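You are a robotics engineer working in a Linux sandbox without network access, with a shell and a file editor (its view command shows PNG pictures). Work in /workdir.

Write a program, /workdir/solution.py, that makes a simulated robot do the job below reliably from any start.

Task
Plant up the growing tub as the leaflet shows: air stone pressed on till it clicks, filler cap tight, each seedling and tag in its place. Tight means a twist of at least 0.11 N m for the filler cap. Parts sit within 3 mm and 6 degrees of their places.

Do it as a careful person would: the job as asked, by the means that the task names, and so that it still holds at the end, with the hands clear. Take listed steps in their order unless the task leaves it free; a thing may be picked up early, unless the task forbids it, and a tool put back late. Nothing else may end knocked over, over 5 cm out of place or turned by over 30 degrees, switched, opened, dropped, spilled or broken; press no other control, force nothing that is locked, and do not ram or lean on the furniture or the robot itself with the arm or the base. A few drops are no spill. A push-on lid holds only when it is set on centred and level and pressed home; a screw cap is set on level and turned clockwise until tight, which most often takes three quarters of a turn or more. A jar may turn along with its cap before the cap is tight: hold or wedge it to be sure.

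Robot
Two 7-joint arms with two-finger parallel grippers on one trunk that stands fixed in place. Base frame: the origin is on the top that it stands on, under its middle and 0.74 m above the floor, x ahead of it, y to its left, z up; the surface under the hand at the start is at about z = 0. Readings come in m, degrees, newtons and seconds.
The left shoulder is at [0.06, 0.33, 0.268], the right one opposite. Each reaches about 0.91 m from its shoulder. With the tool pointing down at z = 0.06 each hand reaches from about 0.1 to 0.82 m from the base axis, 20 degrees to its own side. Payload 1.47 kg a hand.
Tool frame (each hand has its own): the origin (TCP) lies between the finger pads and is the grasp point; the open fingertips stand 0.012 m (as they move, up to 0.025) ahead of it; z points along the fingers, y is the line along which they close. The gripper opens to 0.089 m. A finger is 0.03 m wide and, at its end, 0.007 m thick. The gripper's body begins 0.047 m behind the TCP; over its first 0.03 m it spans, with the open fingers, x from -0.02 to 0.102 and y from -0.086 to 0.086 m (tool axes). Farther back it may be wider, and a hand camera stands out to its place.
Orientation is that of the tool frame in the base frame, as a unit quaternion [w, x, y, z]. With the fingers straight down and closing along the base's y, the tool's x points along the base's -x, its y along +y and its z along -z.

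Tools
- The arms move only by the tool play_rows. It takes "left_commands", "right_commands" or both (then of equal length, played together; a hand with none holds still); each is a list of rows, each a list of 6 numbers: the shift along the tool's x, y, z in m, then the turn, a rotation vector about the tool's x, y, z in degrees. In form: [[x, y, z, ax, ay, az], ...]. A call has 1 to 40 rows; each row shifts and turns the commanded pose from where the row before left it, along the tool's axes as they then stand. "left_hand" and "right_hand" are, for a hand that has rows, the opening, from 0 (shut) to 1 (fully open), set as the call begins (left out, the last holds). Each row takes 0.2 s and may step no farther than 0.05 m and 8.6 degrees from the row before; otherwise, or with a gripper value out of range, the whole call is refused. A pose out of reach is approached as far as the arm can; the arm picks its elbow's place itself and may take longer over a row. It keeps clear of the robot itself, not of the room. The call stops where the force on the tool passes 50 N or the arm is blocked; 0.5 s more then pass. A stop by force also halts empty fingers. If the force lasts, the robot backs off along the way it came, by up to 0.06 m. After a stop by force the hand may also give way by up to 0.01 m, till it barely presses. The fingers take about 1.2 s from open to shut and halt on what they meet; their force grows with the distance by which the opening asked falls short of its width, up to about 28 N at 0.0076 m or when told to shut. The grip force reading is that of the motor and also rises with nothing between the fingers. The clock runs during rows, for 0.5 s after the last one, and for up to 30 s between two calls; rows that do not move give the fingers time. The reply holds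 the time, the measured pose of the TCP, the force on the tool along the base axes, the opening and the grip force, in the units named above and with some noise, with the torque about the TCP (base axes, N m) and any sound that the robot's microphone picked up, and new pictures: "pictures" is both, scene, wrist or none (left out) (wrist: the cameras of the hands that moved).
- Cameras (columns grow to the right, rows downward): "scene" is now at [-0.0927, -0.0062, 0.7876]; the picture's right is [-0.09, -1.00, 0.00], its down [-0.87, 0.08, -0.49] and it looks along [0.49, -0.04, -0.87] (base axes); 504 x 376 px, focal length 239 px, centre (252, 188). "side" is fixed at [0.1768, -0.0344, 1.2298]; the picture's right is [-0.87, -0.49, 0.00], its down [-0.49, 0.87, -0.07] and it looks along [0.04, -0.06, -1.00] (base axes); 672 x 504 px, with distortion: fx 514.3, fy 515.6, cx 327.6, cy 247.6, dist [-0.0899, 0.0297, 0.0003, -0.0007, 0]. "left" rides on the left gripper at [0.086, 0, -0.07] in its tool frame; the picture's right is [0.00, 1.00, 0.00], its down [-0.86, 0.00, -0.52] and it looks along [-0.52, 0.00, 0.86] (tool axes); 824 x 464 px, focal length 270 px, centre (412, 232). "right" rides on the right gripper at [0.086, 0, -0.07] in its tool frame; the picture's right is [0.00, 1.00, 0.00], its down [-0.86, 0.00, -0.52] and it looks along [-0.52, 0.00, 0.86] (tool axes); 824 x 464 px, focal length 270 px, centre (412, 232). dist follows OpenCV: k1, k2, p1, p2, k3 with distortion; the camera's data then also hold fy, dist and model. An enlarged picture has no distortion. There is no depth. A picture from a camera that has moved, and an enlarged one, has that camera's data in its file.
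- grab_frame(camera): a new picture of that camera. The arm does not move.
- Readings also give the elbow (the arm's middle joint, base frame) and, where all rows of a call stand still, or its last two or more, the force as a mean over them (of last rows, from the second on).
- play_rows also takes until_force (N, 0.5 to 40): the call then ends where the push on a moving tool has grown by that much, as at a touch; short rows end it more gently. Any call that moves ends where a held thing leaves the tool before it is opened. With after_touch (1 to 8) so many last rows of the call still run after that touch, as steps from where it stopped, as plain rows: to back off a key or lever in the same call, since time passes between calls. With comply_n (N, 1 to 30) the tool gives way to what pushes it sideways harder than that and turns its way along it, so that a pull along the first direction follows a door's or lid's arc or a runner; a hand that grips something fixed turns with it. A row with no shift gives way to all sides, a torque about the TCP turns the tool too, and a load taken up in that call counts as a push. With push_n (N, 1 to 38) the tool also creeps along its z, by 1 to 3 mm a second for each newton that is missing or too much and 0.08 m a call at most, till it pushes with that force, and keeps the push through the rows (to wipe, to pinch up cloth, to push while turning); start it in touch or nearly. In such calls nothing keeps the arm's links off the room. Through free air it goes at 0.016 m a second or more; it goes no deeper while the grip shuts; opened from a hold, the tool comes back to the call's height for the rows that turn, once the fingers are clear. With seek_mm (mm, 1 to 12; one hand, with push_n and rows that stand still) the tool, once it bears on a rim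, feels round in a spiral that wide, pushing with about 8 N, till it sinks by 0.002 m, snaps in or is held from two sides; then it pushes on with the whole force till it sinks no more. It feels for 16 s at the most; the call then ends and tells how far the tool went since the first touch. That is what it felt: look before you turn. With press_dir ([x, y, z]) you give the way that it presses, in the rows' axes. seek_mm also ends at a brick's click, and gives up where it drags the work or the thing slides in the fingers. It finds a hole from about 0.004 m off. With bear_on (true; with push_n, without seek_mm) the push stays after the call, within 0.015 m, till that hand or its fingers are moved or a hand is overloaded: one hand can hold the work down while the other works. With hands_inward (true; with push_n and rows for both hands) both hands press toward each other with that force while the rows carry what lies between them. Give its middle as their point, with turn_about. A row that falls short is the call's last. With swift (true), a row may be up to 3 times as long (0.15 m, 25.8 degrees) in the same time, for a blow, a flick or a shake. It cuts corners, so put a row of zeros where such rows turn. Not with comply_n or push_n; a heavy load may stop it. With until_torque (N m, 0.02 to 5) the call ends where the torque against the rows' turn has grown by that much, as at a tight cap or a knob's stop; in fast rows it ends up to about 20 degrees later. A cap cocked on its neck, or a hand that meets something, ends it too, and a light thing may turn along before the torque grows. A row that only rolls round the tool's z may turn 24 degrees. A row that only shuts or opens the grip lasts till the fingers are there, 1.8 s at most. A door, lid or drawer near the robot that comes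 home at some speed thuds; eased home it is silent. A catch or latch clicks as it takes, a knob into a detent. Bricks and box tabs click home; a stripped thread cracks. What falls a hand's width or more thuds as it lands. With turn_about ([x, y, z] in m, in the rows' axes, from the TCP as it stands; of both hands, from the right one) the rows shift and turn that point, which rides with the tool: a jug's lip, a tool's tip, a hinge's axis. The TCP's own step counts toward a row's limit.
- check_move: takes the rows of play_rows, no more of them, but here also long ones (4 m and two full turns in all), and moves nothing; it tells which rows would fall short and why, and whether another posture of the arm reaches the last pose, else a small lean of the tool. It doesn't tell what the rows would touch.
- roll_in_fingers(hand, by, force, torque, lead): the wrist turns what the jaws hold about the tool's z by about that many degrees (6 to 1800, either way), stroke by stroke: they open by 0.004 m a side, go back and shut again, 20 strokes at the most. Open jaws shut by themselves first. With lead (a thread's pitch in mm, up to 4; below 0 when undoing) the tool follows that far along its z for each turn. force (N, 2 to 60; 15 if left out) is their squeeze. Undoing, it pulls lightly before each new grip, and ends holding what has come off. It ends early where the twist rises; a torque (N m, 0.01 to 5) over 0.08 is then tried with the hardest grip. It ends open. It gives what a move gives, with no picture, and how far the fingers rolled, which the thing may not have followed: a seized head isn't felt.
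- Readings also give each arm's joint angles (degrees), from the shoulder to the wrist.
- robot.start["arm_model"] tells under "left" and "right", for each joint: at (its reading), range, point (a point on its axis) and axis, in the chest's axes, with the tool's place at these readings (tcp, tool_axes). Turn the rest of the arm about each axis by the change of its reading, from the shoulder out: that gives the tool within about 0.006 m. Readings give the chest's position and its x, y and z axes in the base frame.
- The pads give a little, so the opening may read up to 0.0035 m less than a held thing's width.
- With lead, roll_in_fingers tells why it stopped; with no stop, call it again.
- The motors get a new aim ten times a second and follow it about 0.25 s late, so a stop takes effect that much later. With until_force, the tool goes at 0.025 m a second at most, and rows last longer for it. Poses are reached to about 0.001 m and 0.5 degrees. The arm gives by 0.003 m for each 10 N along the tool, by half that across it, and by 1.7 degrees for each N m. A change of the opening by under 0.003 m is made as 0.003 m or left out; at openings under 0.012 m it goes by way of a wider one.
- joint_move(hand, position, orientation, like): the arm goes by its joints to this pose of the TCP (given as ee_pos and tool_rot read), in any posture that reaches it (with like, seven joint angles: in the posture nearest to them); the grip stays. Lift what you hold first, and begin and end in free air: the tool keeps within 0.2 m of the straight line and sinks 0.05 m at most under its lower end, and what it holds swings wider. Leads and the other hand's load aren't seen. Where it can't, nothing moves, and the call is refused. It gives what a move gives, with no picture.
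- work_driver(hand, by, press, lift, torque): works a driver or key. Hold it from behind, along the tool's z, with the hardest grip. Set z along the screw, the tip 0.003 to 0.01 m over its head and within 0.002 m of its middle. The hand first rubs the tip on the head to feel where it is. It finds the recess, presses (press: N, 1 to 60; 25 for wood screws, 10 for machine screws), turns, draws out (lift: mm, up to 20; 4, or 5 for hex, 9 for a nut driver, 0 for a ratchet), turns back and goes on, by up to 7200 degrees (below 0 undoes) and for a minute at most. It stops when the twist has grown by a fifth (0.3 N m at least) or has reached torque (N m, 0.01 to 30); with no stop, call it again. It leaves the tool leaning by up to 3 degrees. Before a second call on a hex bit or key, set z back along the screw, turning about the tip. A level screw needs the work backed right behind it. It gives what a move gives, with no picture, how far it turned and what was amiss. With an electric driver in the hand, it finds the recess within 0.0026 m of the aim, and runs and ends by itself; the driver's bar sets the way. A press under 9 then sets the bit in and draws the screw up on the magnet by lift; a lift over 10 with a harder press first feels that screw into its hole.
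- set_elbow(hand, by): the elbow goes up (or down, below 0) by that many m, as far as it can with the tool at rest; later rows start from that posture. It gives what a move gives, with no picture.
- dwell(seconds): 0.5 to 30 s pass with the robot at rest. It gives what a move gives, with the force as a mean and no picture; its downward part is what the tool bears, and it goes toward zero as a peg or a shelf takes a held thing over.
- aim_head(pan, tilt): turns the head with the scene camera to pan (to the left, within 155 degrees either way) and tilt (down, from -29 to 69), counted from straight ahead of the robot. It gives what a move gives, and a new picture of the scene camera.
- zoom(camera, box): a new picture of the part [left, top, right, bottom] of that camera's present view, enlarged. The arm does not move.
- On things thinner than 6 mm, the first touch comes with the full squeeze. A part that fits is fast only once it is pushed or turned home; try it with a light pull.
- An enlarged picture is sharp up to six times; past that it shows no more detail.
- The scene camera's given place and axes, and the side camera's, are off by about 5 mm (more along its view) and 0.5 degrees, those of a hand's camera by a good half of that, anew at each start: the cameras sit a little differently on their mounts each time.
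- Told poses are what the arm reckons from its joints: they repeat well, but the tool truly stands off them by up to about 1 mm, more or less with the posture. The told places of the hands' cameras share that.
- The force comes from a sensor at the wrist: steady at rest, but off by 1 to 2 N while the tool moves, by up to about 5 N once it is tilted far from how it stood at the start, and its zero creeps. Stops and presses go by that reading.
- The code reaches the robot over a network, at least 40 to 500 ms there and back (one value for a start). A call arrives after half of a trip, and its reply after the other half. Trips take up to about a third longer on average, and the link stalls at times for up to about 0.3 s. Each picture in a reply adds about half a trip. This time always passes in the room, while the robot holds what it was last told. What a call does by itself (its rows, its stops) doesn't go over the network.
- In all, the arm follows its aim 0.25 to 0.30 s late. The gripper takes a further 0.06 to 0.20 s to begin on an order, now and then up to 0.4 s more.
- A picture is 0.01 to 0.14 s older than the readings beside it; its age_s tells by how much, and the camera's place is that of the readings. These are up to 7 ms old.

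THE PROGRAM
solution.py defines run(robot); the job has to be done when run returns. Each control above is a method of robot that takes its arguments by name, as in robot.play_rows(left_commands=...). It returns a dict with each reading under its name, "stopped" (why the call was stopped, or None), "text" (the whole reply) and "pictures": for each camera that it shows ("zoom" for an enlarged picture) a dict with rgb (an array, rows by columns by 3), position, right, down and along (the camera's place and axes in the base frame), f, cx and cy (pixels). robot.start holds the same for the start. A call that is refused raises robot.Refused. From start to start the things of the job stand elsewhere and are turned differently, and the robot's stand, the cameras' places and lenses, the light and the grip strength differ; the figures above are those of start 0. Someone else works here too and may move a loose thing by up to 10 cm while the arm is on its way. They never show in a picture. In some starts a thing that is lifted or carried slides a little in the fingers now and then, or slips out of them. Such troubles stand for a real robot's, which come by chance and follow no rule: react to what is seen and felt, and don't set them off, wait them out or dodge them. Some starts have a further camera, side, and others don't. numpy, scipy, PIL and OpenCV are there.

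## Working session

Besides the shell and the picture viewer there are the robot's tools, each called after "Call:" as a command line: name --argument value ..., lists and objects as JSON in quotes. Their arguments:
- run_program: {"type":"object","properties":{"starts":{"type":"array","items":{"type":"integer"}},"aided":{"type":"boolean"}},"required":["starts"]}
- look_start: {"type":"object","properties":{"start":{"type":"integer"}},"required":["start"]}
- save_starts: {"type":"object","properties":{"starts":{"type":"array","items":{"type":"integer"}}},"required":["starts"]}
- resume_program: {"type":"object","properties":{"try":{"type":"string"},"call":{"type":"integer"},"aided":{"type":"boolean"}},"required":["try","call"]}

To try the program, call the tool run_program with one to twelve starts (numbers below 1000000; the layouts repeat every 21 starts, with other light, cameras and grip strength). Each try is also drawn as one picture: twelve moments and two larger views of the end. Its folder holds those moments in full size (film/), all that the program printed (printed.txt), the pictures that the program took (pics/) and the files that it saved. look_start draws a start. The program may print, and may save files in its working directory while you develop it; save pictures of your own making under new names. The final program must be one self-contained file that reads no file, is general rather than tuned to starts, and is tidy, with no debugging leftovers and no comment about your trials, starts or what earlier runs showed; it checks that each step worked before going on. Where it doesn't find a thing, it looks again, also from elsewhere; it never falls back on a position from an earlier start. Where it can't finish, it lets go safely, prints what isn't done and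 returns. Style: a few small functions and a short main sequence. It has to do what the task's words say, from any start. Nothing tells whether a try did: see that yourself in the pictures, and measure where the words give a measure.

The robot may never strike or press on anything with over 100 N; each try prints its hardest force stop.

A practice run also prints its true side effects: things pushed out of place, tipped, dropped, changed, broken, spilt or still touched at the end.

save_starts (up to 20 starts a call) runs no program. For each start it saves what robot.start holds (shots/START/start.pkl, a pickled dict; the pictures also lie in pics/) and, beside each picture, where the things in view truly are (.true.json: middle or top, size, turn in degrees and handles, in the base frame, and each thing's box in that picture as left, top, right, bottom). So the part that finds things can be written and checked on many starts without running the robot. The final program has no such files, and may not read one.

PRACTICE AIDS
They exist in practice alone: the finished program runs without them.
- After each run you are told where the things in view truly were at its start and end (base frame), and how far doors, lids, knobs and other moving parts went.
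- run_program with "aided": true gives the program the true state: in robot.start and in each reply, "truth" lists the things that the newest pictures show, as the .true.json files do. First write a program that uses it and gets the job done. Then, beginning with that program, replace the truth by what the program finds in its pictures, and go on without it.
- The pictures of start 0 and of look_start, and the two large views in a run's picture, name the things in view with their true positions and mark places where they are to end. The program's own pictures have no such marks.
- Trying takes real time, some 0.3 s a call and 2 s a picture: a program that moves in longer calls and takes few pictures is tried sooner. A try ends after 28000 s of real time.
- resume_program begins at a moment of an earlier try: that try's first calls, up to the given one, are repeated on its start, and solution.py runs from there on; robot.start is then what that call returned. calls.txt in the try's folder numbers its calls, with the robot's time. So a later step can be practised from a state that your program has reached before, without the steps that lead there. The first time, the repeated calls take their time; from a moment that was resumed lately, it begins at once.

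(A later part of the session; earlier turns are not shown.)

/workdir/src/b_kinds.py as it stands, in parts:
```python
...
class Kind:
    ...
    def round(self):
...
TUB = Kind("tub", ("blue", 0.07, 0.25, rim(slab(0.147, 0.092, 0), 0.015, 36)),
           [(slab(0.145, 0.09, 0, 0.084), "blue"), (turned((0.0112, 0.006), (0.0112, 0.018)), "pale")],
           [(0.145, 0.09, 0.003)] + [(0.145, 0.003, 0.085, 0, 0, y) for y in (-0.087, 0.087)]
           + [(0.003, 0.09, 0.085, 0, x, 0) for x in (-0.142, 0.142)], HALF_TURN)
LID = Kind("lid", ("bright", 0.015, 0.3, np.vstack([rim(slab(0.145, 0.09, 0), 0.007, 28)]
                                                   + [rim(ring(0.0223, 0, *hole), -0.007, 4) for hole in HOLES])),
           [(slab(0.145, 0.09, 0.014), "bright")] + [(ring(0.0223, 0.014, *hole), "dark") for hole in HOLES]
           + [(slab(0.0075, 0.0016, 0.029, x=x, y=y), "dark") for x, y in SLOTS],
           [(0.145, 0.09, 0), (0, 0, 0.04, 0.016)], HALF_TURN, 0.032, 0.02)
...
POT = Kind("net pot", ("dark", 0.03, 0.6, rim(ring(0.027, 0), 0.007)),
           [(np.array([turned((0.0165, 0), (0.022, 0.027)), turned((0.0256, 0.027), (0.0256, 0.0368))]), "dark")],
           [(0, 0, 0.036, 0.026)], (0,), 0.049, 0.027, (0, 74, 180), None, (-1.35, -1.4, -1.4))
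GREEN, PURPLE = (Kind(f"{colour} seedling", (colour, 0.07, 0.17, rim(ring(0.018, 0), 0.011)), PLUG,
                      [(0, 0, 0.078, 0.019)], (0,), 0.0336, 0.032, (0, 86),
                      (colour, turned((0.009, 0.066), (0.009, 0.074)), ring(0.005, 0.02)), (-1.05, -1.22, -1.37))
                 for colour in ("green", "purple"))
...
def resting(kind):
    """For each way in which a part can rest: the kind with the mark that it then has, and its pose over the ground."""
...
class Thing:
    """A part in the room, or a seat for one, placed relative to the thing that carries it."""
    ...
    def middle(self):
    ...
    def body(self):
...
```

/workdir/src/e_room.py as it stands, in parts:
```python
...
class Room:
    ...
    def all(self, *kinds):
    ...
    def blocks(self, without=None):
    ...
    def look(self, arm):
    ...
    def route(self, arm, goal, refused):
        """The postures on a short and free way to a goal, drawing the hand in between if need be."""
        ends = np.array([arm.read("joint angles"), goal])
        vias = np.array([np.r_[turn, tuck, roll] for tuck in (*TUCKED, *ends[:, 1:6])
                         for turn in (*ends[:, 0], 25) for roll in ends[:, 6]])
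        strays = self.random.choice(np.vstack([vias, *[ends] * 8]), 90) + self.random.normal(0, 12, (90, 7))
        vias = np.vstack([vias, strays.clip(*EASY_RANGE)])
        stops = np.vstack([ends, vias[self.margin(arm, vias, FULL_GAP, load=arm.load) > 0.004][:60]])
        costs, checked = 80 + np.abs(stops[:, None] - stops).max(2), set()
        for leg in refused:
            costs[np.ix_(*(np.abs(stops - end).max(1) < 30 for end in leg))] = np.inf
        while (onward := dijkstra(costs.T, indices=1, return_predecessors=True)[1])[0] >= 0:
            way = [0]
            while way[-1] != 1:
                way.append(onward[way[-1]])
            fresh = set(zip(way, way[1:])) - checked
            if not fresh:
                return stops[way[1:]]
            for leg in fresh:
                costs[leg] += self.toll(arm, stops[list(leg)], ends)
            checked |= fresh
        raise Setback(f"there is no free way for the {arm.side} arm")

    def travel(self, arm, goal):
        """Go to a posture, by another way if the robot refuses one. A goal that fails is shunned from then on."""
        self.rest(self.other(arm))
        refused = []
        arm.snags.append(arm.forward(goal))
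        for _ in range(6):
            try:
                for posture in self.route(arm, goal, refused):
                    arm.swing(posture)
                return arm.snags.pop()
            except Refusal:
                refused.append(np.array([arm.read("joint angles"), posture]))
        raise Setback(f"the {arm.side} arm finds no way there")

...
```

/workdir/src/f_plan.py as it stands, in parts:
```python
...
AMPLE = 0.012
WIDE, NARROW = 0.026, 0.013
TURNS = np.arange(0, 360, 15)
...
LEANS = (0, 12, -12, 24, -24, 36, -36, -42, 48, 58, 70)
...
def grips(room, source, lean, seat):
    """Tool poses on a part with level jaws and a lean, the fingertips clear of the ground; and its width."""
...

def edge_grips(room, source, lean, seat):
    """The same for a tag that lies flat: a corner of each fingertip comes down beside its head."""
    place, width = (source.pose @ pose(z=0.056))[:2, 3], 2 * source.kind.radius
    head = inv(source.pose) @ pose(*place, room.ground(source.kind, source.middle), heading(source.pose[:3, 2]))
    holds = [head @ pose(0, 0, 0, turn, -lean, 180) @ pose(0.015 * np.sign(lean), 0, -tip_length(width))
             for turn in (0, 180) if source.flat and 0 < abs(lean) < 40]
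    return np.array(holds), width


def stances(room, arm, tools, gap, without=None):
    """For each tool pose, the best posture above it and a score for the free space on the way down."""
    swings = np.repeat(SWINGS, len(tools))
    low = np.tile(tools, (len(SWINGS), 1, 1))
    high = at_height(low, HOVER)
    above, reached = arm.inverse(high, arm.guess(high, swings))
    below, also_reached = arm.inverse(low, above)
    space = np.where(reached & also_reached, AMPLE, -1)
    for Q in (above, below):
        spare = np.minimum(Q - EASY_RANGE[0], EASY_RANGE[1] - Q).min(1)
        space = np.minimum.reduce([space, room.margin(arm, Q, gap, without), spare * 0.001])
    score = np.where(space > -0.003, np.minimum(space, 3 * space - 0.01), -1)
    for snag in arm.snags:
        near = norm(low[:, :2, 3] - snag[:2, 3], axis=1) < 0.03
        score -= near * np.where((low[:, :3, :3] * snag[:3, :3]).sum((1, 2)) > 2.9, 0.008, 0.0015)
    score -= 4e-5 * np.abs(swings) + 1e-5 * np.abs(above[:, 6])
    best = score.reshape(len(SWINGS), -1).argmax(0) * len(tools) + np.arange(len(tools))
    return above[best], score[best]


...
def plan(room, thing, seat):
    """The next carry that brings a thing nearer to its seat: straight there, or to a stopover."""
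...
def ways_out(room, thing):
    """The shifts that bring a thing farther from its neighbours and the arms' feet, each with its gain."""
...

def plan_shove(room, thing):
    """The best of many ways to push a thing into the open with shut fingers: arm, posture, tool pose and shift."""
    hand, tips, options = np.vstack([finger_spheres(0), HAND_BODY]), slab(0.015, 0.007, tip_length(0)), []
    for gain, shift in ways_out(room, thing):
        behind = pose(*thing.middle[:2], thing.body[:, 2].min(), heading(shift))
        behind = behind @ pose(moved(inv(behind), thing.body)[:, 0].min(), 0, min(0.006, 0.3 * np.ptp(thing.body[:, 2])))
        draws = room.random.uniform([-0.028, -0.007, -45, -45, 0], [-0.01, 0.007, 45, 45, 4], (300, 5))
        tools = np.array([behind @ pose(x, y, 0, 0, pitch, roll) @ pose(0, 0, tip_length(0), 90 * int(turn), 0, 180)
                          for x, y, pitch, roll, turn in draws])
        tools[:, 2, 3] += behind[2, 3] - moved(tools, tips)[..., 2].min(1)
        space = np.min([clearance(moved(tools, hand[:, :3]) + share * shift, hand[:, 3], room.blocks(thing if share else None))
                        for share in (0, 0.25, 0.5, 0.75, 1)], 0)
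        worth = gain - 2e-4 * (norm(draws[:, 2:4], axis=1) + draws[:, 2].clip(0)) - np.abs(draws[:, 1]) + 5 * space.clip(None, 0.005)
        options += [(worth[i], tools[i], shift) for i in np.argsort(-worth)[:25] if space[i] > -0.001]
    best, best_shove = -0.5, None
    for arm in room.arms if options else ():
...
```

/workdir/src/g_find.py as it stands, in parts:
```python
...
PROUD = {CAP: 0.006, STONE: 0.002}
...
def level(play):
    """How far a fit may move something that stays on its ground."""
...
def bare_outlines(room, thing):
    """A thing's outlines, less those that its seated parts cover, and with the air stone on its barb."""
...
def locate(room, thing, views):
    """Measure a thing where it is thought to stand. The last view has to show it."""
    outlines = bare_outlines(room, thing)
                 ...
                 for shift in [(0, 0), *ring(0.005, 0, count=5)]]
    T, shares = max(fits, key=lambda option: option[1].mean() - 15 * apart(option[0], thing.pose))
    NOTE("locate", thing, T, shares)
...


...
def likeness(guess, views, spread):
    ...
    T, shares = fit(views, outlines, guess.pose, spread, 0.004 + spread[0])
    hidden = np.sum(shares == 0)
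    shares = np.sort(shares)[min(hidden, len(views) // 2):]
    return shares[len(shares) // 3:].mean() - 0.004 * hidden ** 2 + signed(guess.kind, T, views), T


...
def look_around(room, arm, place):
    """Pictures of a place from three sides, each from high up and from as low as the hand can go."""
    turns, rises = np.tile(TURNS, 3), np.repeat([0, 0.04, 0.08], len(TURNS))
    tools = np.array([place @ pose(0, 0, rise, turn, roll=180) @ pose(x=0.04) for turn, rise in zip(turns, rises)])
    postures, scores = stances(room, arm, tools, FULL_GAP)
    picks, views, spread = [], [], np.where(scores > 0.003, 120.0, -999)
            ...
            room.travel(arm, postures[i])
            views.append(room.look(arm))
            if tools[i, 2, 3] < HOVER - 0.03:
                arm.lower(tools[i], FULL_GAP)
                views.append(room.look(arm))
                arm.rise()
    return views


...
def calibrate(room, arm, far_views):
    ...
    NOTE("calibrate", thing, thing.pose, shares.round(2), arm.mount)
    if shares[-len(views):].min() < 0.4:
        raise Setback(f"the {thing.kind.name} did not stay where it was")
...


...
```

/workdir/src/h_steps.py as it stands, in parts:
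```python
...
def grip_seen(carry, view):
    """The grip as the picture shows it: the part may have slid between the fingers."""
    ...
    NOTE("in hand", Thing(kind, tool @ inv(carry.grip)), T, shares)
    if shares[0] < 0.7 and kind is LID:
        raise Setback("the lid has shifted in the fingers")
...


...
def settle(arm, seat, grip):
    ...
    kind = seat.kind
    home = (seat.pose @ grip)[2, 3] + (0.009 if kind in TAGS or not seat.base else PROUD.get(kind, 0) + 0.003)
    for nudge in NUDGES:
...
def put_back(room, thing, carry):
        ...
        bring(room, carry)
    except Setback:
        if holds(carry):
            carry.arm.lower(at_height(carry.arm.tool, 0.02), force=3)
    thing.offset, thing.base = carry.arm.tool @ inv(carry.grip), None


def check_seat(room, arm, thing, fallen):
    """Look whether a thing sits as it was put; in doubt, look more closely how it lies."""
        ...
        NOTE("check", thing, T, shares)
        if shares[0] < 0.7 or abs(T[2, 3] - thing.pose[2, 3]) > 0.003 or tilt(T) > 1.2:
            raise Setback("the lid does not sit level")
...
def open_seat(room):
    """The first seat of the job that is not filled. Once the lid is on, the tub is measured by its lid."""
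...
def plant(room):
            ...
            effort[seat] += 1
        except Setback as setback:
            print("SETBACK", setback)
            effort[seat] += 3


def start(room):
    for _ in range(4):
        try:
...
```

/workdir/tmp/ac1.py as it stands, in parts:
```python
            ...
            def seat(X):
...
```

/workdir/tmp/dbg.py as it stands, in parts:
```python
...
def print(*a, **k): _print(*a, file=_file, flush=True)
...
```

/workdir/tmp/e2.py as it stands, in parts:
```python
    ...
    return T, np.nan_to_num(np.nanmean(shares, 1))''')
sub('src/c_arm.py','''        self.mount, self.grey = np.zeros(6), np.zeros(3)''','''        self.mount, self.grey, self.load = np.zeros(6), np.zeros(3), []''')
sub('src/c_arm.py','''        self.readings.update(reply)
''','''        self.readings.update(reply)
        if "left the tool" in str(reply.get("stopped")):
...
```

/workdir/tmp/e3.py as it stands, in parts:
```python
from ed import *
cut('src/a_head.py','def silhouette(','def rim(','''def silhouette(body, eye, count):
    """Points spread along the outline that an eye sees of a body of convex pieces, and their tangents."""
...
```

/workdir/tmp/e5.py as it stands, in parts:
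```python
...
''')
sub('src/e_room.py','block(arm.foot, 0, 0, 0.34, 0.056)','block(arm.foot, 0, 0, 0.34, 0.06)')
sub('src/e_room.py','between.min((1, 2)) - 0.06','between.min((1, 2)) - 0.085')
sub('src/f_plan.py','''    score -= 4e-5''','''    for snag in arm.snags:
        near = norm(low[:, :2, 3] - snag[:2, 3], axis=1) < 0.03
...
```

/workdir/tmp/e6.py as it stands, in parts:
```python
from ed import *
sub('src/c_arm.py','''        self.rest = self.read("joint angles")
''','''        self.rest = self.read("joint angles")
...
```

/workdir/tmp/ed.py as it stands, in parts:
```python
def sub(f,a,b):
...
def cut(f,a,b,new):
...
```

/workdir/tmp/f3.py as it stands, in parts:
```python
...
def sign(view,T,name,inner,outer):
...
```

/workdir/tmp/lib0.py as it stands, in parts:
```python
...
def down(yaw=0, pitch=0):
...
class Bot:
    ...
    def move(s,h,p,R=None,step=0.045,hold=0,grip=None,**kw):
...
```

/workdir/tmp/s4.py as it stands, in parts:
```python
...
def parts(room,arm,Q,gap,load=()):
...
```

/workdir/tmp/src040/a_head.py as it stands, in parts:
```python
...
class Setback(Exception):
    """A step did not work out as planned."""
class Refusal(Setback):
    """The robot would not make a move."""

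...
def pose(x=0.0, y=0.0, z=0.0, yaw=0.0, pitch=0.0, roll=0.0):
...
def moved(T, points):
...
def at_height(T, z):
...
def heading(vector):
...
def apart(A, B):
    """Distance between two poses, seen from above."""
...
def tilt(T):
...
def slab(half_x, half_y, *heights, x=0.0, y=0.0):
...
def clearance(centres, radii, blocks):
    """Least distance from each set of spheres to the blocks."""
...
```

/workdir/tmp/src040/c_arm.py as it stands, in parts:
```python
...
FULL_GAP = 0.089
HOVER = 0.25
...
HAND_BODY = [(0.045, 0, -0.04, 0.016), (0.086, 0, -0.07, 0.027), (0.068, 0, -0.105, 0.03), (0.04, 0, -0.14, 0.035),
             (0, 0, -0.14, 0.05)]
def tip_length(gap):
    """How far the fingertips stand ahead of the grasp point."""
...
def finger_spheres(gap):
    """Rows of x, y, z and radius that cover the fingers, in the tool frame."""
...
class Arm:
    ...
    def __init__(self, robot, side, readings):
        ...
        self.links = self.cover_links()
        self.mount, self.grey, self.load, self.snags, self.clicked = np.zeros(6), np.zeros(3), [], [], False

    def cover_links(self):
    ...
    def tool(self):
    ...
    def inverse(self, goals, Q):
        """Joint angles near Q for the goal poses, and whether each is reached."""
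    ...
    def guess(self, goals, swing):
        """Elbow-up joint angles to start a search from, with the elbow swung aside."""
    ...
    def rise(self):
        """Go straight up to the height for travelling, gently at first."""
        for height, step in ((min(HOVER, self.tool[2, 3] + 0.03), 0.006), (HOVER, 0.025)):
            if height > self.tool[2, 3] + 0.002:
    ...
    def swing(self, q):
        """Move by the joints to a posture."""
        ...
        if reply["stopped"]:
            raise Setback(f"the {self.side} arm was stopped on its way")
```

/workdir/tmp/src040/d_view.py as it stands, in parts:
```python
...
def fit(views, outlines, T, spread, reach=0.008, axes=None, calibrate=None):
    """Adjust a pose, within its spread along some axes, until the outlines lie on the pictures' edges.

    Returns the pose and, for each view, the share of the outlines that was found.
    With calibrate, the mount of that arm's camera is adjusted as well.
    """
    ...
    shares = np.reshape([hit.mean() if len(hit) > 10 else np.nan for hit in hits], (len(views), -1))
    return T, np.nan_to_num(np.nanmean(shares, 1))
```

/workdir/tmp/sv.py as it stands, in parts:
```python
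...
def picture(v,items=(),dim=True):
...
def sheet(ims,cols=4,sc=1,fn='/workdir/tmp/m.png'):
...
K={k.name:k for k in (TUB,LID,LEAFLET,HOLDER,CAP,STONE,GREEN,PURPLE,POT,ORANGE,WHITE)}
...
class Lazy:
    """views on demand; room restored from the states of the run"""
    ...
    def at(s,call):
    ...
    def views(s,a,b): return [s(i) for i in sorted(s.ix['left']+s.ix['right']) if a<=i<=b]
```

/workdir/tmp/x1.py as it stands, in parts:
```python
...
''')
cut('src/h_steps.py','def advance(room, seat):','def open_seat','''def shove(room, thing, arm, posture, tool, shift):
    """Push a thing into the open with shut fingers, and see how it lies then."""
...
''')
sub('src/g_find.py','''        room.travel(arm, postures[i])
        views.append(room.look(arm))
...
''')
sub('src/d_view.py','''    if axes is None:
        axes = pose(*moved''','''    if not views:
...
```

View /workdir/tmp/m.png

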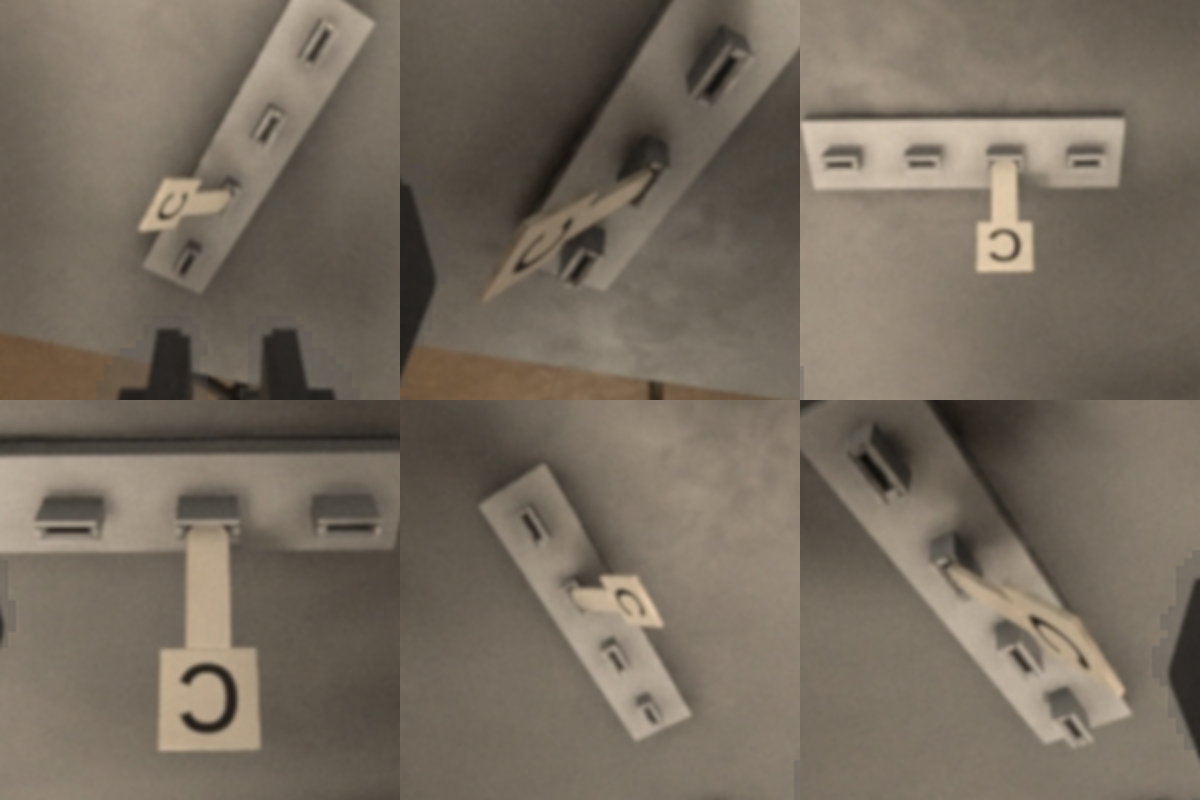

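```bash
cd /workdir; rm -rf tmp/src042; cp -r src tmp/src042; python3 - <<'E'
import sys; sys.path.insert(0,'tmp')
from ed import *
# hover
sub('src/c_arm.py','''        self.mount, self.grey, self.load, self.snags, self.clicked = np.zeros(6), np.zeros(3), [], [], False
''','''        self.mount, self.grey = np.zeros(6), np.zeros(3)
        self.hover, self.load, self.snags, self.clicked = HOVER, [], [], False
''')
sub('src/c_arm.py','''        """Go straight up to the height for travelling, gently at first."""
        for height, step in ((min(HOVER, self.tool[2, 3] + 0.03), 0.006), (HOVER, 0.025)):''',
'''        """Go straight back up to the height at which the hand arrived, gently at first."""
        for height, step in ((min(self.hover, self.tool[2, 3] + 0.03), 0.006), (self.hover, 0.025)):''')
sub('src/c_arm.py','''            raise Setback(f"the {self.side} arm was stopped on its way")
''','''            raise Setback(f"the {self.side} arm was stopped on its way")
        self.hover = T[2, 3]
''')
sub('src/f_plan.py','''    """For each tool pose, the best posture above it and a score for the free space on the way down."""
''','''    """For each tool pose, the best posture above it (lower near a shoulder) and a score for the space on the way down."""
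''')
sub('src/f_plan.py','''    high = at_height(low, HOVER)
''','''    cramped = np.min([norm(low[:, :2, 3] - any_arm.foot[:2, 3], axis=1) for any_arm in room.arms], 0) < 0.18
    high = at_height(low, np.where(cramped, np.minimum(HOVER, low[:, 2, 3] + 0.11), HOVER))
''')
# refusals
sub('src/a_head.py','"""The robot would not make a move."""','"""A move could not be made, so nothing was touched."""')
sub('src/e_room.py','raise Setback(f"there is no free way','raise Refusal(f"there is no free way')
sub('src/e_room.py','''            try:
                for posture in self.route(arm, goal, refused):
                    arm.swing(posture)
''','''            way = self.route(arm, goal, refused)
            try:
                for posture in way:
                    arm.swing(posture)
''')
sub('src/e_room.py','raise Setback(f"the {arm.side} arm finds no way there")','raise Refusal(f"the {arm.side} arm finds no way there")')
sub('src/h_steps.py','''    except Setback:
        thing.mishaps += 1
        room.in_doubt = True
        for part in [thing] + [pot for pot in room.all(POT) if apart(pot.pose, seat.pose) < 0.01]:
            part.away = True
        raise
''','''    except Setback as setback:
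        thing.mishaps += 1
        room.in_doubt = True
        for part in [thing] + [pot for pot in room.all(POT) if apart(pot.pose, seat.pose) < 0.01]:
            part.away |= not isinstance(setback, Refusal)
        raise
''')
# stand-off views
sub('src/g_find.py','''    turns, rises = np.tile(TURNS, 3), np.repeat([0, 0.04, 0.08], len(TURNS))
    tools = np.array([place @ pose(0, 0, rise, turn, roll=180) @ pose(x=0.04) for turn, rise in zip(turns, rises)])
''','''    stand_offs = [(0.04, 0), (0.04, 0.04), (0.04, 0.08), (0.11, 0.085)]
    turns, backs, rises = np.array([(turn, *stand_off) for stand_off in stand_offs for turn in TURNS]).T
    tools = np.array([place @ pose(yaw=turn) @ pose(back, 0, rise, roll=180) for turn, back, rise in zip(turns, backs, rises)])
''')
sub('src/g_find.py','if tools[i, 2, 3] < HOVER - 0.03:','if tools[i, 2, 3] < arm.hover - 0.03:')
E
cat > tmp/v.py <<'E'
import sys; sys.path.insert(0,'/workdir/tmp')
from s4 import *
def show(c): print(c.arm and c.arm.side, round(c.score*1e3,1), c.arm and (c.seat.middle.round(3), round(tilt(c.seat.pose)), (c.seat.pose@c.grip)[:3,2].round(2), c.first.round()))
for d,n,sel in (('042_start88',256,POT),('042_start90',271,POT),('042_start98',277,PURPLE),('042_start98',778,PURPLE)):
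    Z=Lazy(d); room=Z.at(n); seat=open_seat(room)
    th=min([t for t in room.all(sel) if not t.base],key=lambda t:apart(t.pose,room.arms[1].foot)); t=time.time()
    for a in room.arms: a.snags=[]
    c=plan(room,th,seat); print(d,n,th.middle.round(3),round(tilt(th.pose)),f'{time.time()-t:.0f}s'); show(c)
    place=pose(*th.middle[:2],0.09+th.kind.radius/2)
    for arm in room.arms:
        stand_offs = [(0.04, 0), (0.04, 0.04), (0.04, 0.08), (0.11, 0.085)]
        turns, backs, rises = np.array([(turn, *s) for s in stand_offs for turn in TURNS]).T
        tools = np.array([place @ pose(yaw=turn) @ pose(back, 0, rise, roll=180) for turn, back, rise in zip(turns, backs, rises)])
        Q,s=stances(room,arm,tools,FULL_GAP); print('  looks',arm.side,[turns[(s>0.003)&(rises==r)].astype(int).tolist() for _,r in stand_offs])
    if not c.arm: p=plan_shove(room,th); print('  shove',p and (p[0].side,p[3]))
E
python3 tmp/v.py
```

```text
042_start88 256 [ 0.065 -0.224  0.018] 0 20s
right 2.4 (array([ 0.175, -0.168,  0.018]), 0, array([-0.33, -0.58, -0.74]), array([ 48., -32.,  32., 157.,  12.,  93., -10.]))
  looks left [[], [], [], []]
  looks right [[], [], [], [345]]
042_start90 271 [ 0.052 -0.194  0.018] 0 24s
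right 2.3 (array([ 0.575, -0.226,  0.018]), 0, array([-0.58,  0.33, -0.74]), array([ 50., -30.,  10., 159.,  20.,  90.,  15.]))
  looks left [[], [], [], []]
  looks right [[], [], [], []]
042_start98 277 [ 0.186 -0.28   0.039] 0 16s
right 6.7 (array([ 0.275, -0.547,  0.039]), 0, array([ 0.82,  0.22, -0.53]), array([ 22., -50.,  66., 165.,   1.,  84., 125.]))
  looks left [[], [], [], [0, 15, 30, 45, 345]]
  looks right [[], [0, 15, 30, 45, 60, 75, 330, 345], [0, 15, 30, 45, 60, 75, 90, 105, 300, 315, 330, 345], [0, 15, 30, 45, 60, 75, 90, 105, 120, 285, 300, 315, 330, 345]]
042_start98 778 [ 0.196 -0.279  0.017] 86 6s
None -1000.0 None
  looks left [[], [], [], [0, 15, 30, 45, 345]]
  looks right [[], [0, 15, 30, 45, 60, 75, 90, 315, 330, 345], [0, 15, 30, 45, 60, 75, 90, 105, 300, 315, 330, 345], [0, 15, 30, 45, 60, 75, 90, 105, 120, 270, 285, 300, 315, 330, 345]]
  shove None
```

```bash
cd /workdir; python3 - <<'E'
import sys; sys.path.insert(0,'tmp')
from ed import *
sub('src/g_find.py','(0.04, 0.08), (0.11, 0.085)]','(0.04, 0.08), (0.1, 0.085), (0.16, 0.11)]')
E
cat > tmp/v.py <<'E'
import sys; sys.path.insert(0,'/workdir/tmp')
from s4 import *
for d,n,sel in (('042_start88',256,POT),('042_start90',271,POT)):
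    Z=Lazy(d); room=Z.at(n); seat=open_seat(room)
    th=min([t for t in room.all(sel) if not t.base],key=lambda t:apart(t.pose,room.arms[1].foot)); t=time.time()
    place=pose(*th.middle[:2],0.09+th.kind.radius/2)
    for arm in room.arms:
        stand_offs = [(0.04, 0), (0.04, 0.04), (0.04, 0.08), (0.1, 0.085),(0.16,0.11)]
        turns, backs, rises = np.array([(turn, *s) for s in stand_offs for turn in TURNS]).T
        tools = np.array([place @ pose(yaw=turn) @ pose(back, 0, rise, roll=180) for turn, back, rise in zip(turns, backs, rises)])
        Q,s=stances(room,arm,tools,FULL_GAP); print('  looks',arm.side,[turns[(s>0.003)&(rises==r)].astype(int).tolist() for _,r in stand_offs])
Z=Lazy('042_start98'); room=Z.at(778); seat=open_seat(room)
th=min([t for t in room.all(PURPLE) if not t.base],key=lambda t:apart(t.pose,room.arms[1].foot))
print(th.pose[:3,2], th.body.min(0), th.body.max(0))
for arm in room.arms:
    arm.snags=[]
    for lean in LEANS:
        holds,w=grips(room,th,lean,Thing(PURPLE,pose(.3,-.5)@list(resting(PURPLE))[1][1]))
        T=th.pose@holds; Q,ok=arm.inverse(T,arm.guess(T,0))
        s=stances(room,arm,T,w+NARROW,th)[1]
        print(arm.side,lean,[(T[i,:3,2].round(1).tolist(),round(s[i]*1e3),parts(room,arm,Q[i:i+1],w+NARROW) if ok[i] else None) for i in range(len(T))][:2])
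print([(round(g,3),s.round(2)) for g,s in ways_out(room,th)])
v=[Z(i) for i in Z.ix['right'] if 736<i<=757]
sheet([picture(x,[(PURPLE.outlines,th.pose)]) for x in v[:4]],2,0.8)
E
python3 tmp/v.py
```

```text
  looks left [[], [], [], [], [15, 30, 45, 60, 75]]
  looks right [[], [], [], [], [0, 15, 30, 330, 345]]
  looks left [[], [], [], [], [15, 30, 45, 60, 75]]
  looks right [[], [], [], [], [0, 15, 30, 45, 165, 330, 345]]
[-0.932  0.357  0.07 ] [ 0.185 -0.305  0.   ] [ 0.233 -0.261  0.034]
left 0 [([0.0, 0.0, -1.0], -1001, {'other': -83, 'tub': 9, 'lid': 11}), ([0.0, -0.0, -1.0], -1001, {'other': -83, 'tub': -7, 'lid': -6})]
left 12 [([-0.2, 0.1, -1.0], -1001, {'other': -50, 'tub': -5, 'lid': -2}), ([0.2, -0.1, -1.0], -1001, {'other': -123, 'tub': 6, 'lid': 7})]
left -12 [([0.2, -0.1, -1.0], -1001, {'other': -123, 'col': 14, 'tub': 22}), ([-0.2, 0.1, -1.0], -1000, {'other': -50, 'tub': -26, 'lid': -18})]
left 24 [([-0.4, 0.1, -0.9], -1001, {'tub': -18, 'lid': -16, 'other': -14}), ([0.4, -0.1, -0.9], -1001, {'other': -128, 'col': -3, 'tub': 19})]
left -24 [([0.4, -0.1, -0.9], -1001, {'other': -128, 'col': -3, 'tub': 26}), ([-0.4, 0.1, -0.9], -1000, {'lid': -30, 'tub': -30, 'other': -14})]
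left 36 [([-0.5, 0.2, -0.8], -1001, None), ([0.5, -0.2, -0.8], -1001, {'other': -87, 'col': -16, 'tub': 27})]
left -36 [([0.5, -0.2, -0.8], -1001, {'other': -87, 'col': -16, 'fix7': 12}), ([-0.5, 0.2, -0.8], -1001, None)]
left -42 [([0.6, -0.2, -0.7], -1001, {'other': -101, 'col': -20, 'fix7': 6}), ([-0.6, 0.2, -0.7], -1001, None)]
left 48 [([-0.7, 0.3, -0.7], -1001, None), ([0.7, -0.3, -0.7], -1001, {'other': -98, 'col': -24, 'fix2': 25})]
left 58 [([-0.8, 0.3, -0.5], -1001, None), ([0.8, -0.3, -0.5], -1001, {'other': -75, 'col': -27, 'fix7': 17})]
left 70 [([-0.9, 0.3, -0.3], -1001, None), ([0.9, -0.3, -0.3], -1001, {'other': -31, 'col': -28, 'fix7': 3})]
right 0 [([0.0, 0.0, -1.0], -1001, None), ([0.0, -0.0, -1.0], -1000, None)]
right 12 [([-0.2, 0.1, -1.0], -1001, None), ([0.2, -0.1, -1.0], -1001, None)]
right -12 [([0.2, -0.1, -1.0], -1001, None), ([-0.2, 0.1, -1.0], -1000, None)]
right 24 [([-0.4, 0.1, -0.9], -1002, {'tub': -18, 'lid': -16, 'green seedling': -12}), ([0.4, -0.1, -0.9], -1001, None)]
right -24 [([0.4, -0.1, -0.9], -1001, None), ([-0.4, 0.1, -0.9], -1000, {'lid': -30, 'tub': -30, 'green seedling': -12})]
right 36 [([-0.5, 0.2, -0.8], -1002, {'tub': -28, 'lid': -26, 'green seedling': -22}), ([0.5, -0.2, -0.8], -1001, None)]
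right -36 [([0.5, -0.2, -0.8], -1001, None), ([-0.5, 0.2, -0.8], -1000, {'lid': -29, 'tub': -28, 'green seedling': -22})]
right -42 [([0.6, -0.2, -0.7], -1001, None), ([-0.6, 0.2, -0.7], -1000, {'lid': -31, 'tub': -27, 'green seedling': -23})]
right 48 [([-0.7, 0.3, -0.7], -1002, None), ([0.7, -0.3, -0.7], -1001, None)]
right 58 [([-0.8, 0.3, -0.5], -1002, None), ([0.8, -0.3, -0.5], -1001, None)]
right 70 [([-0.9, 0.3, -0.3], -1002, None), ([0.9, -0.3, -0.3], -1001, {'col': -36, 'fix7': 3, 'tub': 31})]
[(np.float64(0.008), array([0.  , 0.03, 0.  ])), (np.float64(0.011), array([0.  , 0.04, 0.  ])), (np.float64(0.018), array([-0.02,  0.15,  0.  ])), (np.float64(0.037), array([-0.04,  0.14,  0.  ])), (np.float64(0.043), array([-0.06,  0.14,  0.  ])), (np.float64(0.029), array([-0.07,  0.13,  0.  ])), (np.float64(0.014), array([-0.09,  0.12,  0.  ])), (np.float64(0.017), array([ 0.02, -0.12,  0.  ])), (np.float64(0.03), array([ 0.03, -0.12,  0.  ]))]
```

View /workdir/tmp/m.png

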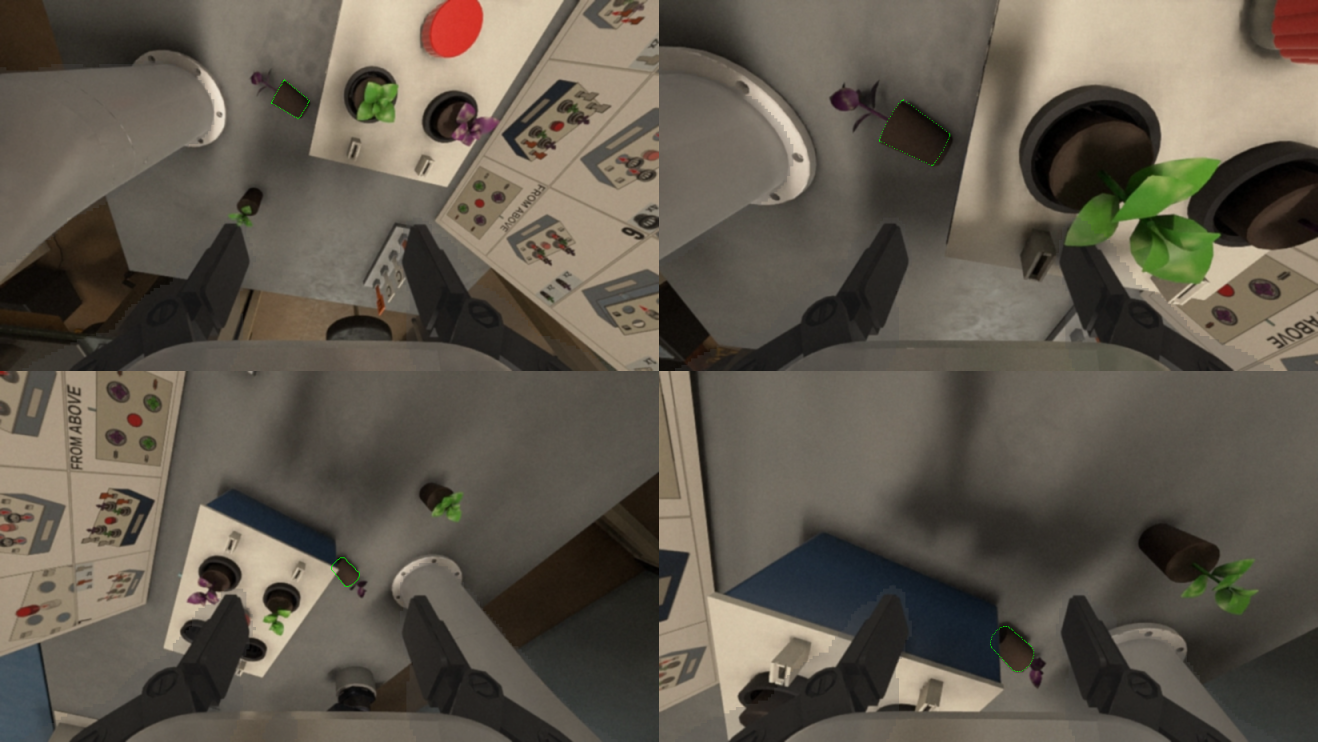

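```bash
cd /workdir; cat > tmp/v.py <<'E'
import sys; sys.path.insert(0,'/workdir/tmp')
from s4 import *
Z=Lazy('042_start98'); room=Z.at(778); seat=open_seat(room)
thing=min([t for t in room.all(PURPLE) if not t.base],key=lambda t:apart(t.pose,room.arms[1].foot))
for a in room.arms: a.snags=[]
hand, tips, options = np.vstack([finger_spheres(0), HAND_BODY]), slab(0.015, 0.007, tip_length(0)), []
for gain, shift in ways_out(room, thing):
    behind = pose(*thing.middle[:2], thing.body[:, 2].min(), heading(shift))
    behind = behind @ pose(moved(inv(behind), thing.body)[:, 0].min(), 0, min(0.006, 0.3 * np.ptp(thing.body[:, 2])))
    draws = room.random.uniform([-0.028, -0.007, -60, -45, 0], [-0.01, 0.007, 60, 45, 4], (600, 5))
    tools = np.array([behind @ pose(x, y, 0, 0, pitch, roll) @ pose(0, 0, tip_length(0), 90 * int(turn), 0, 180) for x, y, pitch, roll, turn in draws])
    tools[:, 2, 3] += behind[2, 3] - moved(tools, tips)[..., 2].min(1)
    space = np.min([clearance(moved(tools, hand[:, :3]) + share * shift, hand[:, 3], room.blocks(thing if share else None)) for share in (0, 0.25, 0.5, 0.75, 1)], 0)
    ok=space>-0.001; t=time.time(); out=[]
    for arm in room.arms:
        first=stances(room,arm,tools[ok],0)[1]; last=stances(room,arm,pose(*shift)@tools[ok],0,thing)[1]; s=np.minimum(first,last); i=s.argmax()
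        out.append((arm.side,int((first>-.1).sum()),int((last>-.1).sum()),int((s>-.1).sum()),round(s[i]*1e3,1),draws[ok][i,2:].round().tolist()))
    print(round(gain,3),shift.round(2),ok.sum(),out,f'{time.time()-t:.0f}s',flush=True)
E
python3 tmp/v.py
```

```text
0.008 [0.   0.03 0.  ] 212 [('left', 0, 0, 0, np.float64(-1000.0), [-7.0, -24.0, 3.0]), ('right', 8, 28, 8, np.float64(4.7), [42.0, -6.0, 1.0])] 5s
0.011 [0.   0.04 0.  ] 214 [('left', 0, 0, 0, np.float64(-1000.0), [7.0, -14.0, 2.0]), ('right', 9, 28, 4, np.float64(-1.3), [60.0, -13.0, 3.0])] 5s
0.018 [-0.02  0.15  0.  ] 186 [('left', 0, 1, 0, np.float64(-1000.0), [-3.0, -6.0, 2.0]), ('right', 5, 54, 3, np.float64(-6.9), [45.0, -3.0, 2.0])] 4s
0.037 [-0.04  0.14  0.  ] 172 [('left', 0, 0, 0, np.float64(-1000.1), [-25.0, -10.0, 2.0]), ('right', 7, 35, 0, np.float64(-1000.2), [26.0, -29.0, 1.0])] 4s
0.043 [-0.06  0.14  0.  ] 171 [('left', 0, 3, 0, np.float64(-1000.1), [41.0, -27.0, 1.0]), ('right', 3, 35, 0, np.float64(-1000.1), [30.0, -32.0, 0.0])] 4s
0.029 [-0.07  0.13  0.  ] 137 [('left', 0, 1, 0, np.float64(-1000.1), [39.0, -32.0, 2.0]), ('right', 2, 28, 0, np.float64(-1000.2), [36.0, -28.0, 1.0])] 3s
0.014 [-0.09  0.12  0.  ] 129 [('left', 0, 0, 0, np.float64(-1000.1), [39.0, -28.0, 1.0]), ('right', 4, 20, 0, np.float64(-1000.3), [40.0, -22.0, 1.0])] 3s
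0.017 [ 0.02 -0.12  0.  ] 171 [('left', 1, 0, 0, np.float64(-1000.0), [-12.0, 2.0, 1.0]), ('right', 42, 3, 1, np.float64(-17.4), [2.0, -14.0, 3.0])] 4s
0.03 [ 0.03 -0.12  0.  ] 155 [('left', 0, 0, 0, np.float64(-1000.1), [18.0, 9.0, 1.0]), ('right', 17, 6, 0, np.float64(-1000.3), [-41.0, 34.0, 2.0])] 3s
```

```bash
cd /workdir; python3 - <<'E'
import sys; sys.path.insert(0,'tmp')
from ed import *
cut('src/f_plan.py','def plan_shove(room, thing):',None,'''def pushes(room, thing, gain, shift):
    """Many ways for shut fingers to push a thing by a shift or a part of it: worth, tool pose and shift."""
    hand, tips = np.vstack([finger_spheres(0), HAND_BODY]), slab(0.015, 0.007, tip_length(0))
    behind = pose(*thing.middle[:2], thing.body[:, 2].min(), heading(shift))
    behind = behind @ pose(moved(inv(behind), thing.body)[:, 0].min(), 0, min(0.006, 0.3 * np.ptp(thing.body[:, 2])))
    draws = room.random.uniform([-0.028, -0.007, -45, -45, 0], [-0.01, 0.007, 60, 45, 4], (500, 5))
    parts = room.random.choice([0.3, 0.6, 1, 1], len(draws))
    tools = np.array([behind @ pose(x, y, 0, 0, pitch, roll) @ pose(0, 0, tip_length(0), 90 * int(turn), 0, 180)
                      for x, y, pitch, roll, turn in draws])
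    tools[:, 2, 3] += behind[2, 3] - moved(tools, tips)[..., 2].min(1)
    shifts, centres = np.outer(parts, shift), moved(tools, hand[:, :3])
    space = np.min([clearance(centres + share * shifts[:, None], hand[:, 3], room.blocks(thing if share else None))
                    for share in (0, 0.25, 0.5, 0.75, 1)], 0)
    awkward = 2e-4 * (norm(draws[:, 2:4], axis=1) + draws[:, 2].clip(0)) + np.abs(draws[:, 1])
    worth = gain * parts - awkward + 5 * space.clip(None, 0.005)
    return [(worth[i], tools[i], shifts[i]) for i in np.flatnonzero(space > -0.001)]


def plan_shove(room, thing):
    """The best push that brings a thing into the open and that an arm can make: arm, posture, tool pose and shift."""
    options = [push for way in ways_out(room, thing) for push in pushes(room, thing, *way)]
    options.sort(key=lambda option: -option[0])
    best, best_shove = -0.5, None
    for first in range(0, min(len(options), 3000), 300):
        worth, tools, shifts = map(np.array, zip(*options[first:first + 300]))
        for arm in room.arms if worth[0] + AMPLE > best else ():
            postures, before = stances(room, arm, tools, 0)
            after = stances(room, arm, np.array([pose(*shift) for shift in shifts]) @ tools, 0, thing)[1]
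            total = worth + np.minimum(before, after)
            if total.max() > best:
                i = total.argmax()
                best, best_shove = total[i], (arm, postures[i], tools[i], shifts[i])
    return best_shove
''')
# edge grips for any tag that leans or lies sideways
cut('src/f_plan.py','def edge_grips(','def stances(','''def edge_grips(room, source, lean, seat):
    """The same for a tag that lies or leans on its face: a corner of each fingertip comes down beside its head."""
    (x, y, z), width = (source.pose @ pose(z=0.056))[:3, 3], 2 * source.kind.radius
    ground = room.ground(source.kind, source.middle)
    head = inv(source.pose) @ pose(x, y, ground if source.flat else z - 0.008, heading(source.pose[:3, 0]) + 90)
    holds = [head @ pose(0, 0, 0, turn, -lean, 180) @ pose(0.015 * np.sign(lean), 0, -tip_length(width))
             for turn in (0, 180) if source.kind in TAGS and abs(source.pose[2, 1]) > 0.2 and 0 < abs(lean) < 40]
    return np.array(holds), width


''')
# hidden outlines
sub('src/d_view.py','''    Returns the pose and, for each view, the share of the outlines that was found.
''','''    Returns the pose and, for each view, the share of the outlines that was found (NaN if they are hidden).
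''')
sub('src/d_view.py','return T, np.nan_to_num(np.nanmean(shares, 1))','return T, np.nanmean(shares, 1)')
sub('src/g_find.py','''    """Measure a thing where it is thought to stand. The last view has to show it."""''','''    """Measure a thing where it is thought to stand. The last view has to bear that out, unless it is hidden there."""''')
sub('src/g_find.py','key=lambda option: option[1].mean() - 15','key=lambda option: np.nansum(option[1]) / len(views) - 15')
sub('src/g_find.py','''    hidden = np.sum(shares == 0)
    shares = np.sort(shares)[min(hidden, len(views) // 2):]''','''    hidden = np.isnan(shares).sum()
    shares = np.sort(np.nan_to_num(shares))[min(hidden, len(views) // 2):]''')
sub('src/h_steps.py','''        views.append(room.look(arm))
        if seat.base and seat.kind is not LID:
            locate(room, seat.base, views)
        grip = grip_seen(carry, views[-1])
''','''        views.append(room.look(arm))
        grip = grip_seen(carry, views[-1])
        if seat.base and seat.kind is not LID:
            in_front = [Thing(seat.kind, arm.tool @ inv(grip))] + [part for part in room.things if part.base is seat.base]
            views[-1].screens = [solid for part in in_front if part.kind is not TUB for solid in part.blocks()]
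            locate(room, seat.base, views)
''')
sub('src/h_steps.py','''    if shares[0] < 0.7 and kind is LID:''','''    if kind is LID and not shares[0] > 0.7:''')
sub('src/h_steps.py','''        if shares[0] < 0.7 or abs(T[2, 3] - thing.pose[2, 3]) > 0.003 or tilt(T) > 1.2:''','''        if not (shares[0] > 0.7 and abs(T[2, 3] - thing.pose[2, 3]) < 0.003 and tilt(T) < 1.2):''')
sub('src/g_find.py','if shares[-len(views):].min() < 0.4:','if not shares[-len(views):].min() > 0.4:')
sub('src/h_steps.py','''(0.009 if kind in TAGS or not seat.base else PROUD.get(kind, 0) + 0.003)''','''(0.02 if not seat.base else 0.009 if kind in TAGS else PROUD.get(kind, 0) + 0.003)''')
E
cat > tmp/v.py <<'E'
import sys; sys.path.insert(0,'/workdir/tmp')
from s4 import *
Z=Lazy('042_start98'); room=Z.at(778); seat=open_seat(room)
thing=min([t for t in room.all(PURPLE) if not t.base],key=lambda t:apart(t.pose,room.arms[1].foot))
for a in room.arms: a.snags=[]
for k in range(4):
    t=time.time(); p=plan_shove(room,thing); print(p and (p[0].side,p[1].round(),p[2][:3,2].round(2),p[3].round(3)),f'{time.time()-t:.0f}s',flush=True)
    if not p: break
    thing.offset=pose(*p[3])@thing.offset; c=plan(room,thing,seat); print(thing.middle,round(c.score*1e3,1),flush=True)
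    if c.score>0: break
E
cat > tmp/v2.py <<'E'
import sys; sys.path.insert(0,'/workdir/tmp')
from s4 import *
import sv
for d in ('042_start92','042_start86','042_start97'):
    Z=Lazy(d); N=Z.N; out=[]
    hand={n:(name,T) for n,w,name,_,T in N if w=='in hand'}
    for n,w,name,T0,T in N:
        if w=='locate' and name=='lid' and n in hand and hand[n][0] not in('filler cap',):
            room=Z.at(n-1); lid=room.things[1]; v=Z(n); O=bare_outlines(room,lid)
            a=fit([v],O,T,level(0.002),0.01)[1][0]
            v.screens=[s for p in [Thing(K[hand[n][0]],hand[n][1])]+[p for p in room.things if p.base is lid] if p.kind is not TUB for s in p.blocks()]
            t=time.time(); b=fit([v],O,T,level(0.002),0.01)[1][0]; dt=time.time()-t
            c=fit([v],O,pose(0.03,0.02,0,0)@T,level(0.01),0.01)[1][0]
            out.append(f'{n}:{hand[n][0][:6]} {a:.2f}>{b:.2f} ({c:.2f})')
    print(d,f'{dt:.1f}s',' | '.join(out),flush=True)
E
(timeout 500 python3 tmp/v.py > tmp/a.txt 2>&1 &) ; timeout 500 python3 tmp/v2.py; cat tmp/a.txt
```

```text
042_start92 0.1s 199:net po 0.99>0.98 (0.09) | 202:net po 0.72>0.74 (0.07) | 247:net po 0.87>0.96 (0.10) | 250:net po 0.62>0.81 (0.06) | 271:net po 0.74>0.87 (0.13) | 274:net po 0.61>0.59 (0.18) | 294:net po 0.74>0.82 (0.16) | 297:net po 0.49>0.47 (0.21) | 317:purple 0.82>0.82 (0.13) | 320:purple 0.58>0.58 (0.26) | 364:green  0.82>0.97 (0.23) | 367:green  0.66>0.81 (0.08) | 388:purple 0.64>0.95 (0.46) | 391:purple 0.71>0.77 (0.28) | 411:green  0.57>0.92 (0.55) | 504:green  0.58>0.96 (0.44) | 597:green  0.58>0.97 (0.69) | 813:green  0.59>0.97 (0.49) | 816:green  0.34>0.56 (0.04) | 836:orange 1.00>1.00 (0.32) | 839:orange 0.96>0.97 (0.29) | 861:orange 0.99>1.00 (0.38) | 864:orange 0.85>1.00 (0.16) | 886:white  0.99>1.00 (0.32) | 889:white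  0.93>0.94 (0.03)
042_start86 0.1s 196:net po 0.88>0.98 (0.16) | 199:net po 0.84>0.90 (0.15) | 244:net po 0.99>1.00 (0.19) | 247:net po 0.85>0.94 (0.17) | 267:net po 0.91>0.94 (0.19) | 270:net po 0.79>0.82 (0.17) | 315:net po 0.98>1.00 (0.18) | 318:net po 0.88>0.95 (0.15) | 339:purple 0.95>0.98 (0.21) | 342:purple 0.93>0.97 (0.08) | 363:green  0.98>0.99 (0.12) | 366:green  0.95>0.98 (0.66) | 388:purple 0.94>1.00 (0.27) | 391:purple 0.79>1.00 (0.08) | 411:green  0.96>0.98 (0.08) | 414:green  1.00>1.00 (0.14) | 434:orange 0.97>0.95 (0.29) | 437:orange 0.94>0.92 (0.28) | 459:orange 0.93>0.89 (0.60) | 462:orange 0.86>0.81 (0.15) | 482:white  1.00>1.00 (0.31) | 485:white  0.96>1.00 (0.32) | 507:white  1.00>1.00 (0.39) | 510:white  0.91>1.00 (0.30)
042_start97 0.1s 175:net po 0.91>0.92 (0.05) | 178:net po 0.82>0.92 (0.07) | 199:net po 0.97>0.99 (0.03) | 202:net po 0.83>0.87 (0.05) | 245:net po 0.96>0.97 (0.09) | 248:net po 0.70>0.77 (0.12) | 268:net po 0.98>0.98 (0.13) | 271:net po 0.81>0.85 (0.10) | 368:purple 0.97>0.97 (0.06) | 371:purple 0.98>0.98 (0.18) | 392:green  0.96>1.00 (0.26) | 395:green  0.90>0.92 (0.14) | 415:purple 1.00>1.00 (0.08) | 418:purple 0.98>0.99 (0.12) | 438:green  0.85>0.94 (0.07) | 441:green  0.71>0.78 (0.11) | 488:orange 1.00>1.00 (0.08) | 491:orange 0.90>1.00 (0.27) | 511:orange 0.89>1.00 (0.08) | 514:orange 0.87>1.00 (0.14) | 537:white  0.99>1.00 (0.14) | 540:white  0.99>1.00 (0.15) | 561:white  0.94>1.00 (0.07) | 564:white  0.93>1.00 (0.09)
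```

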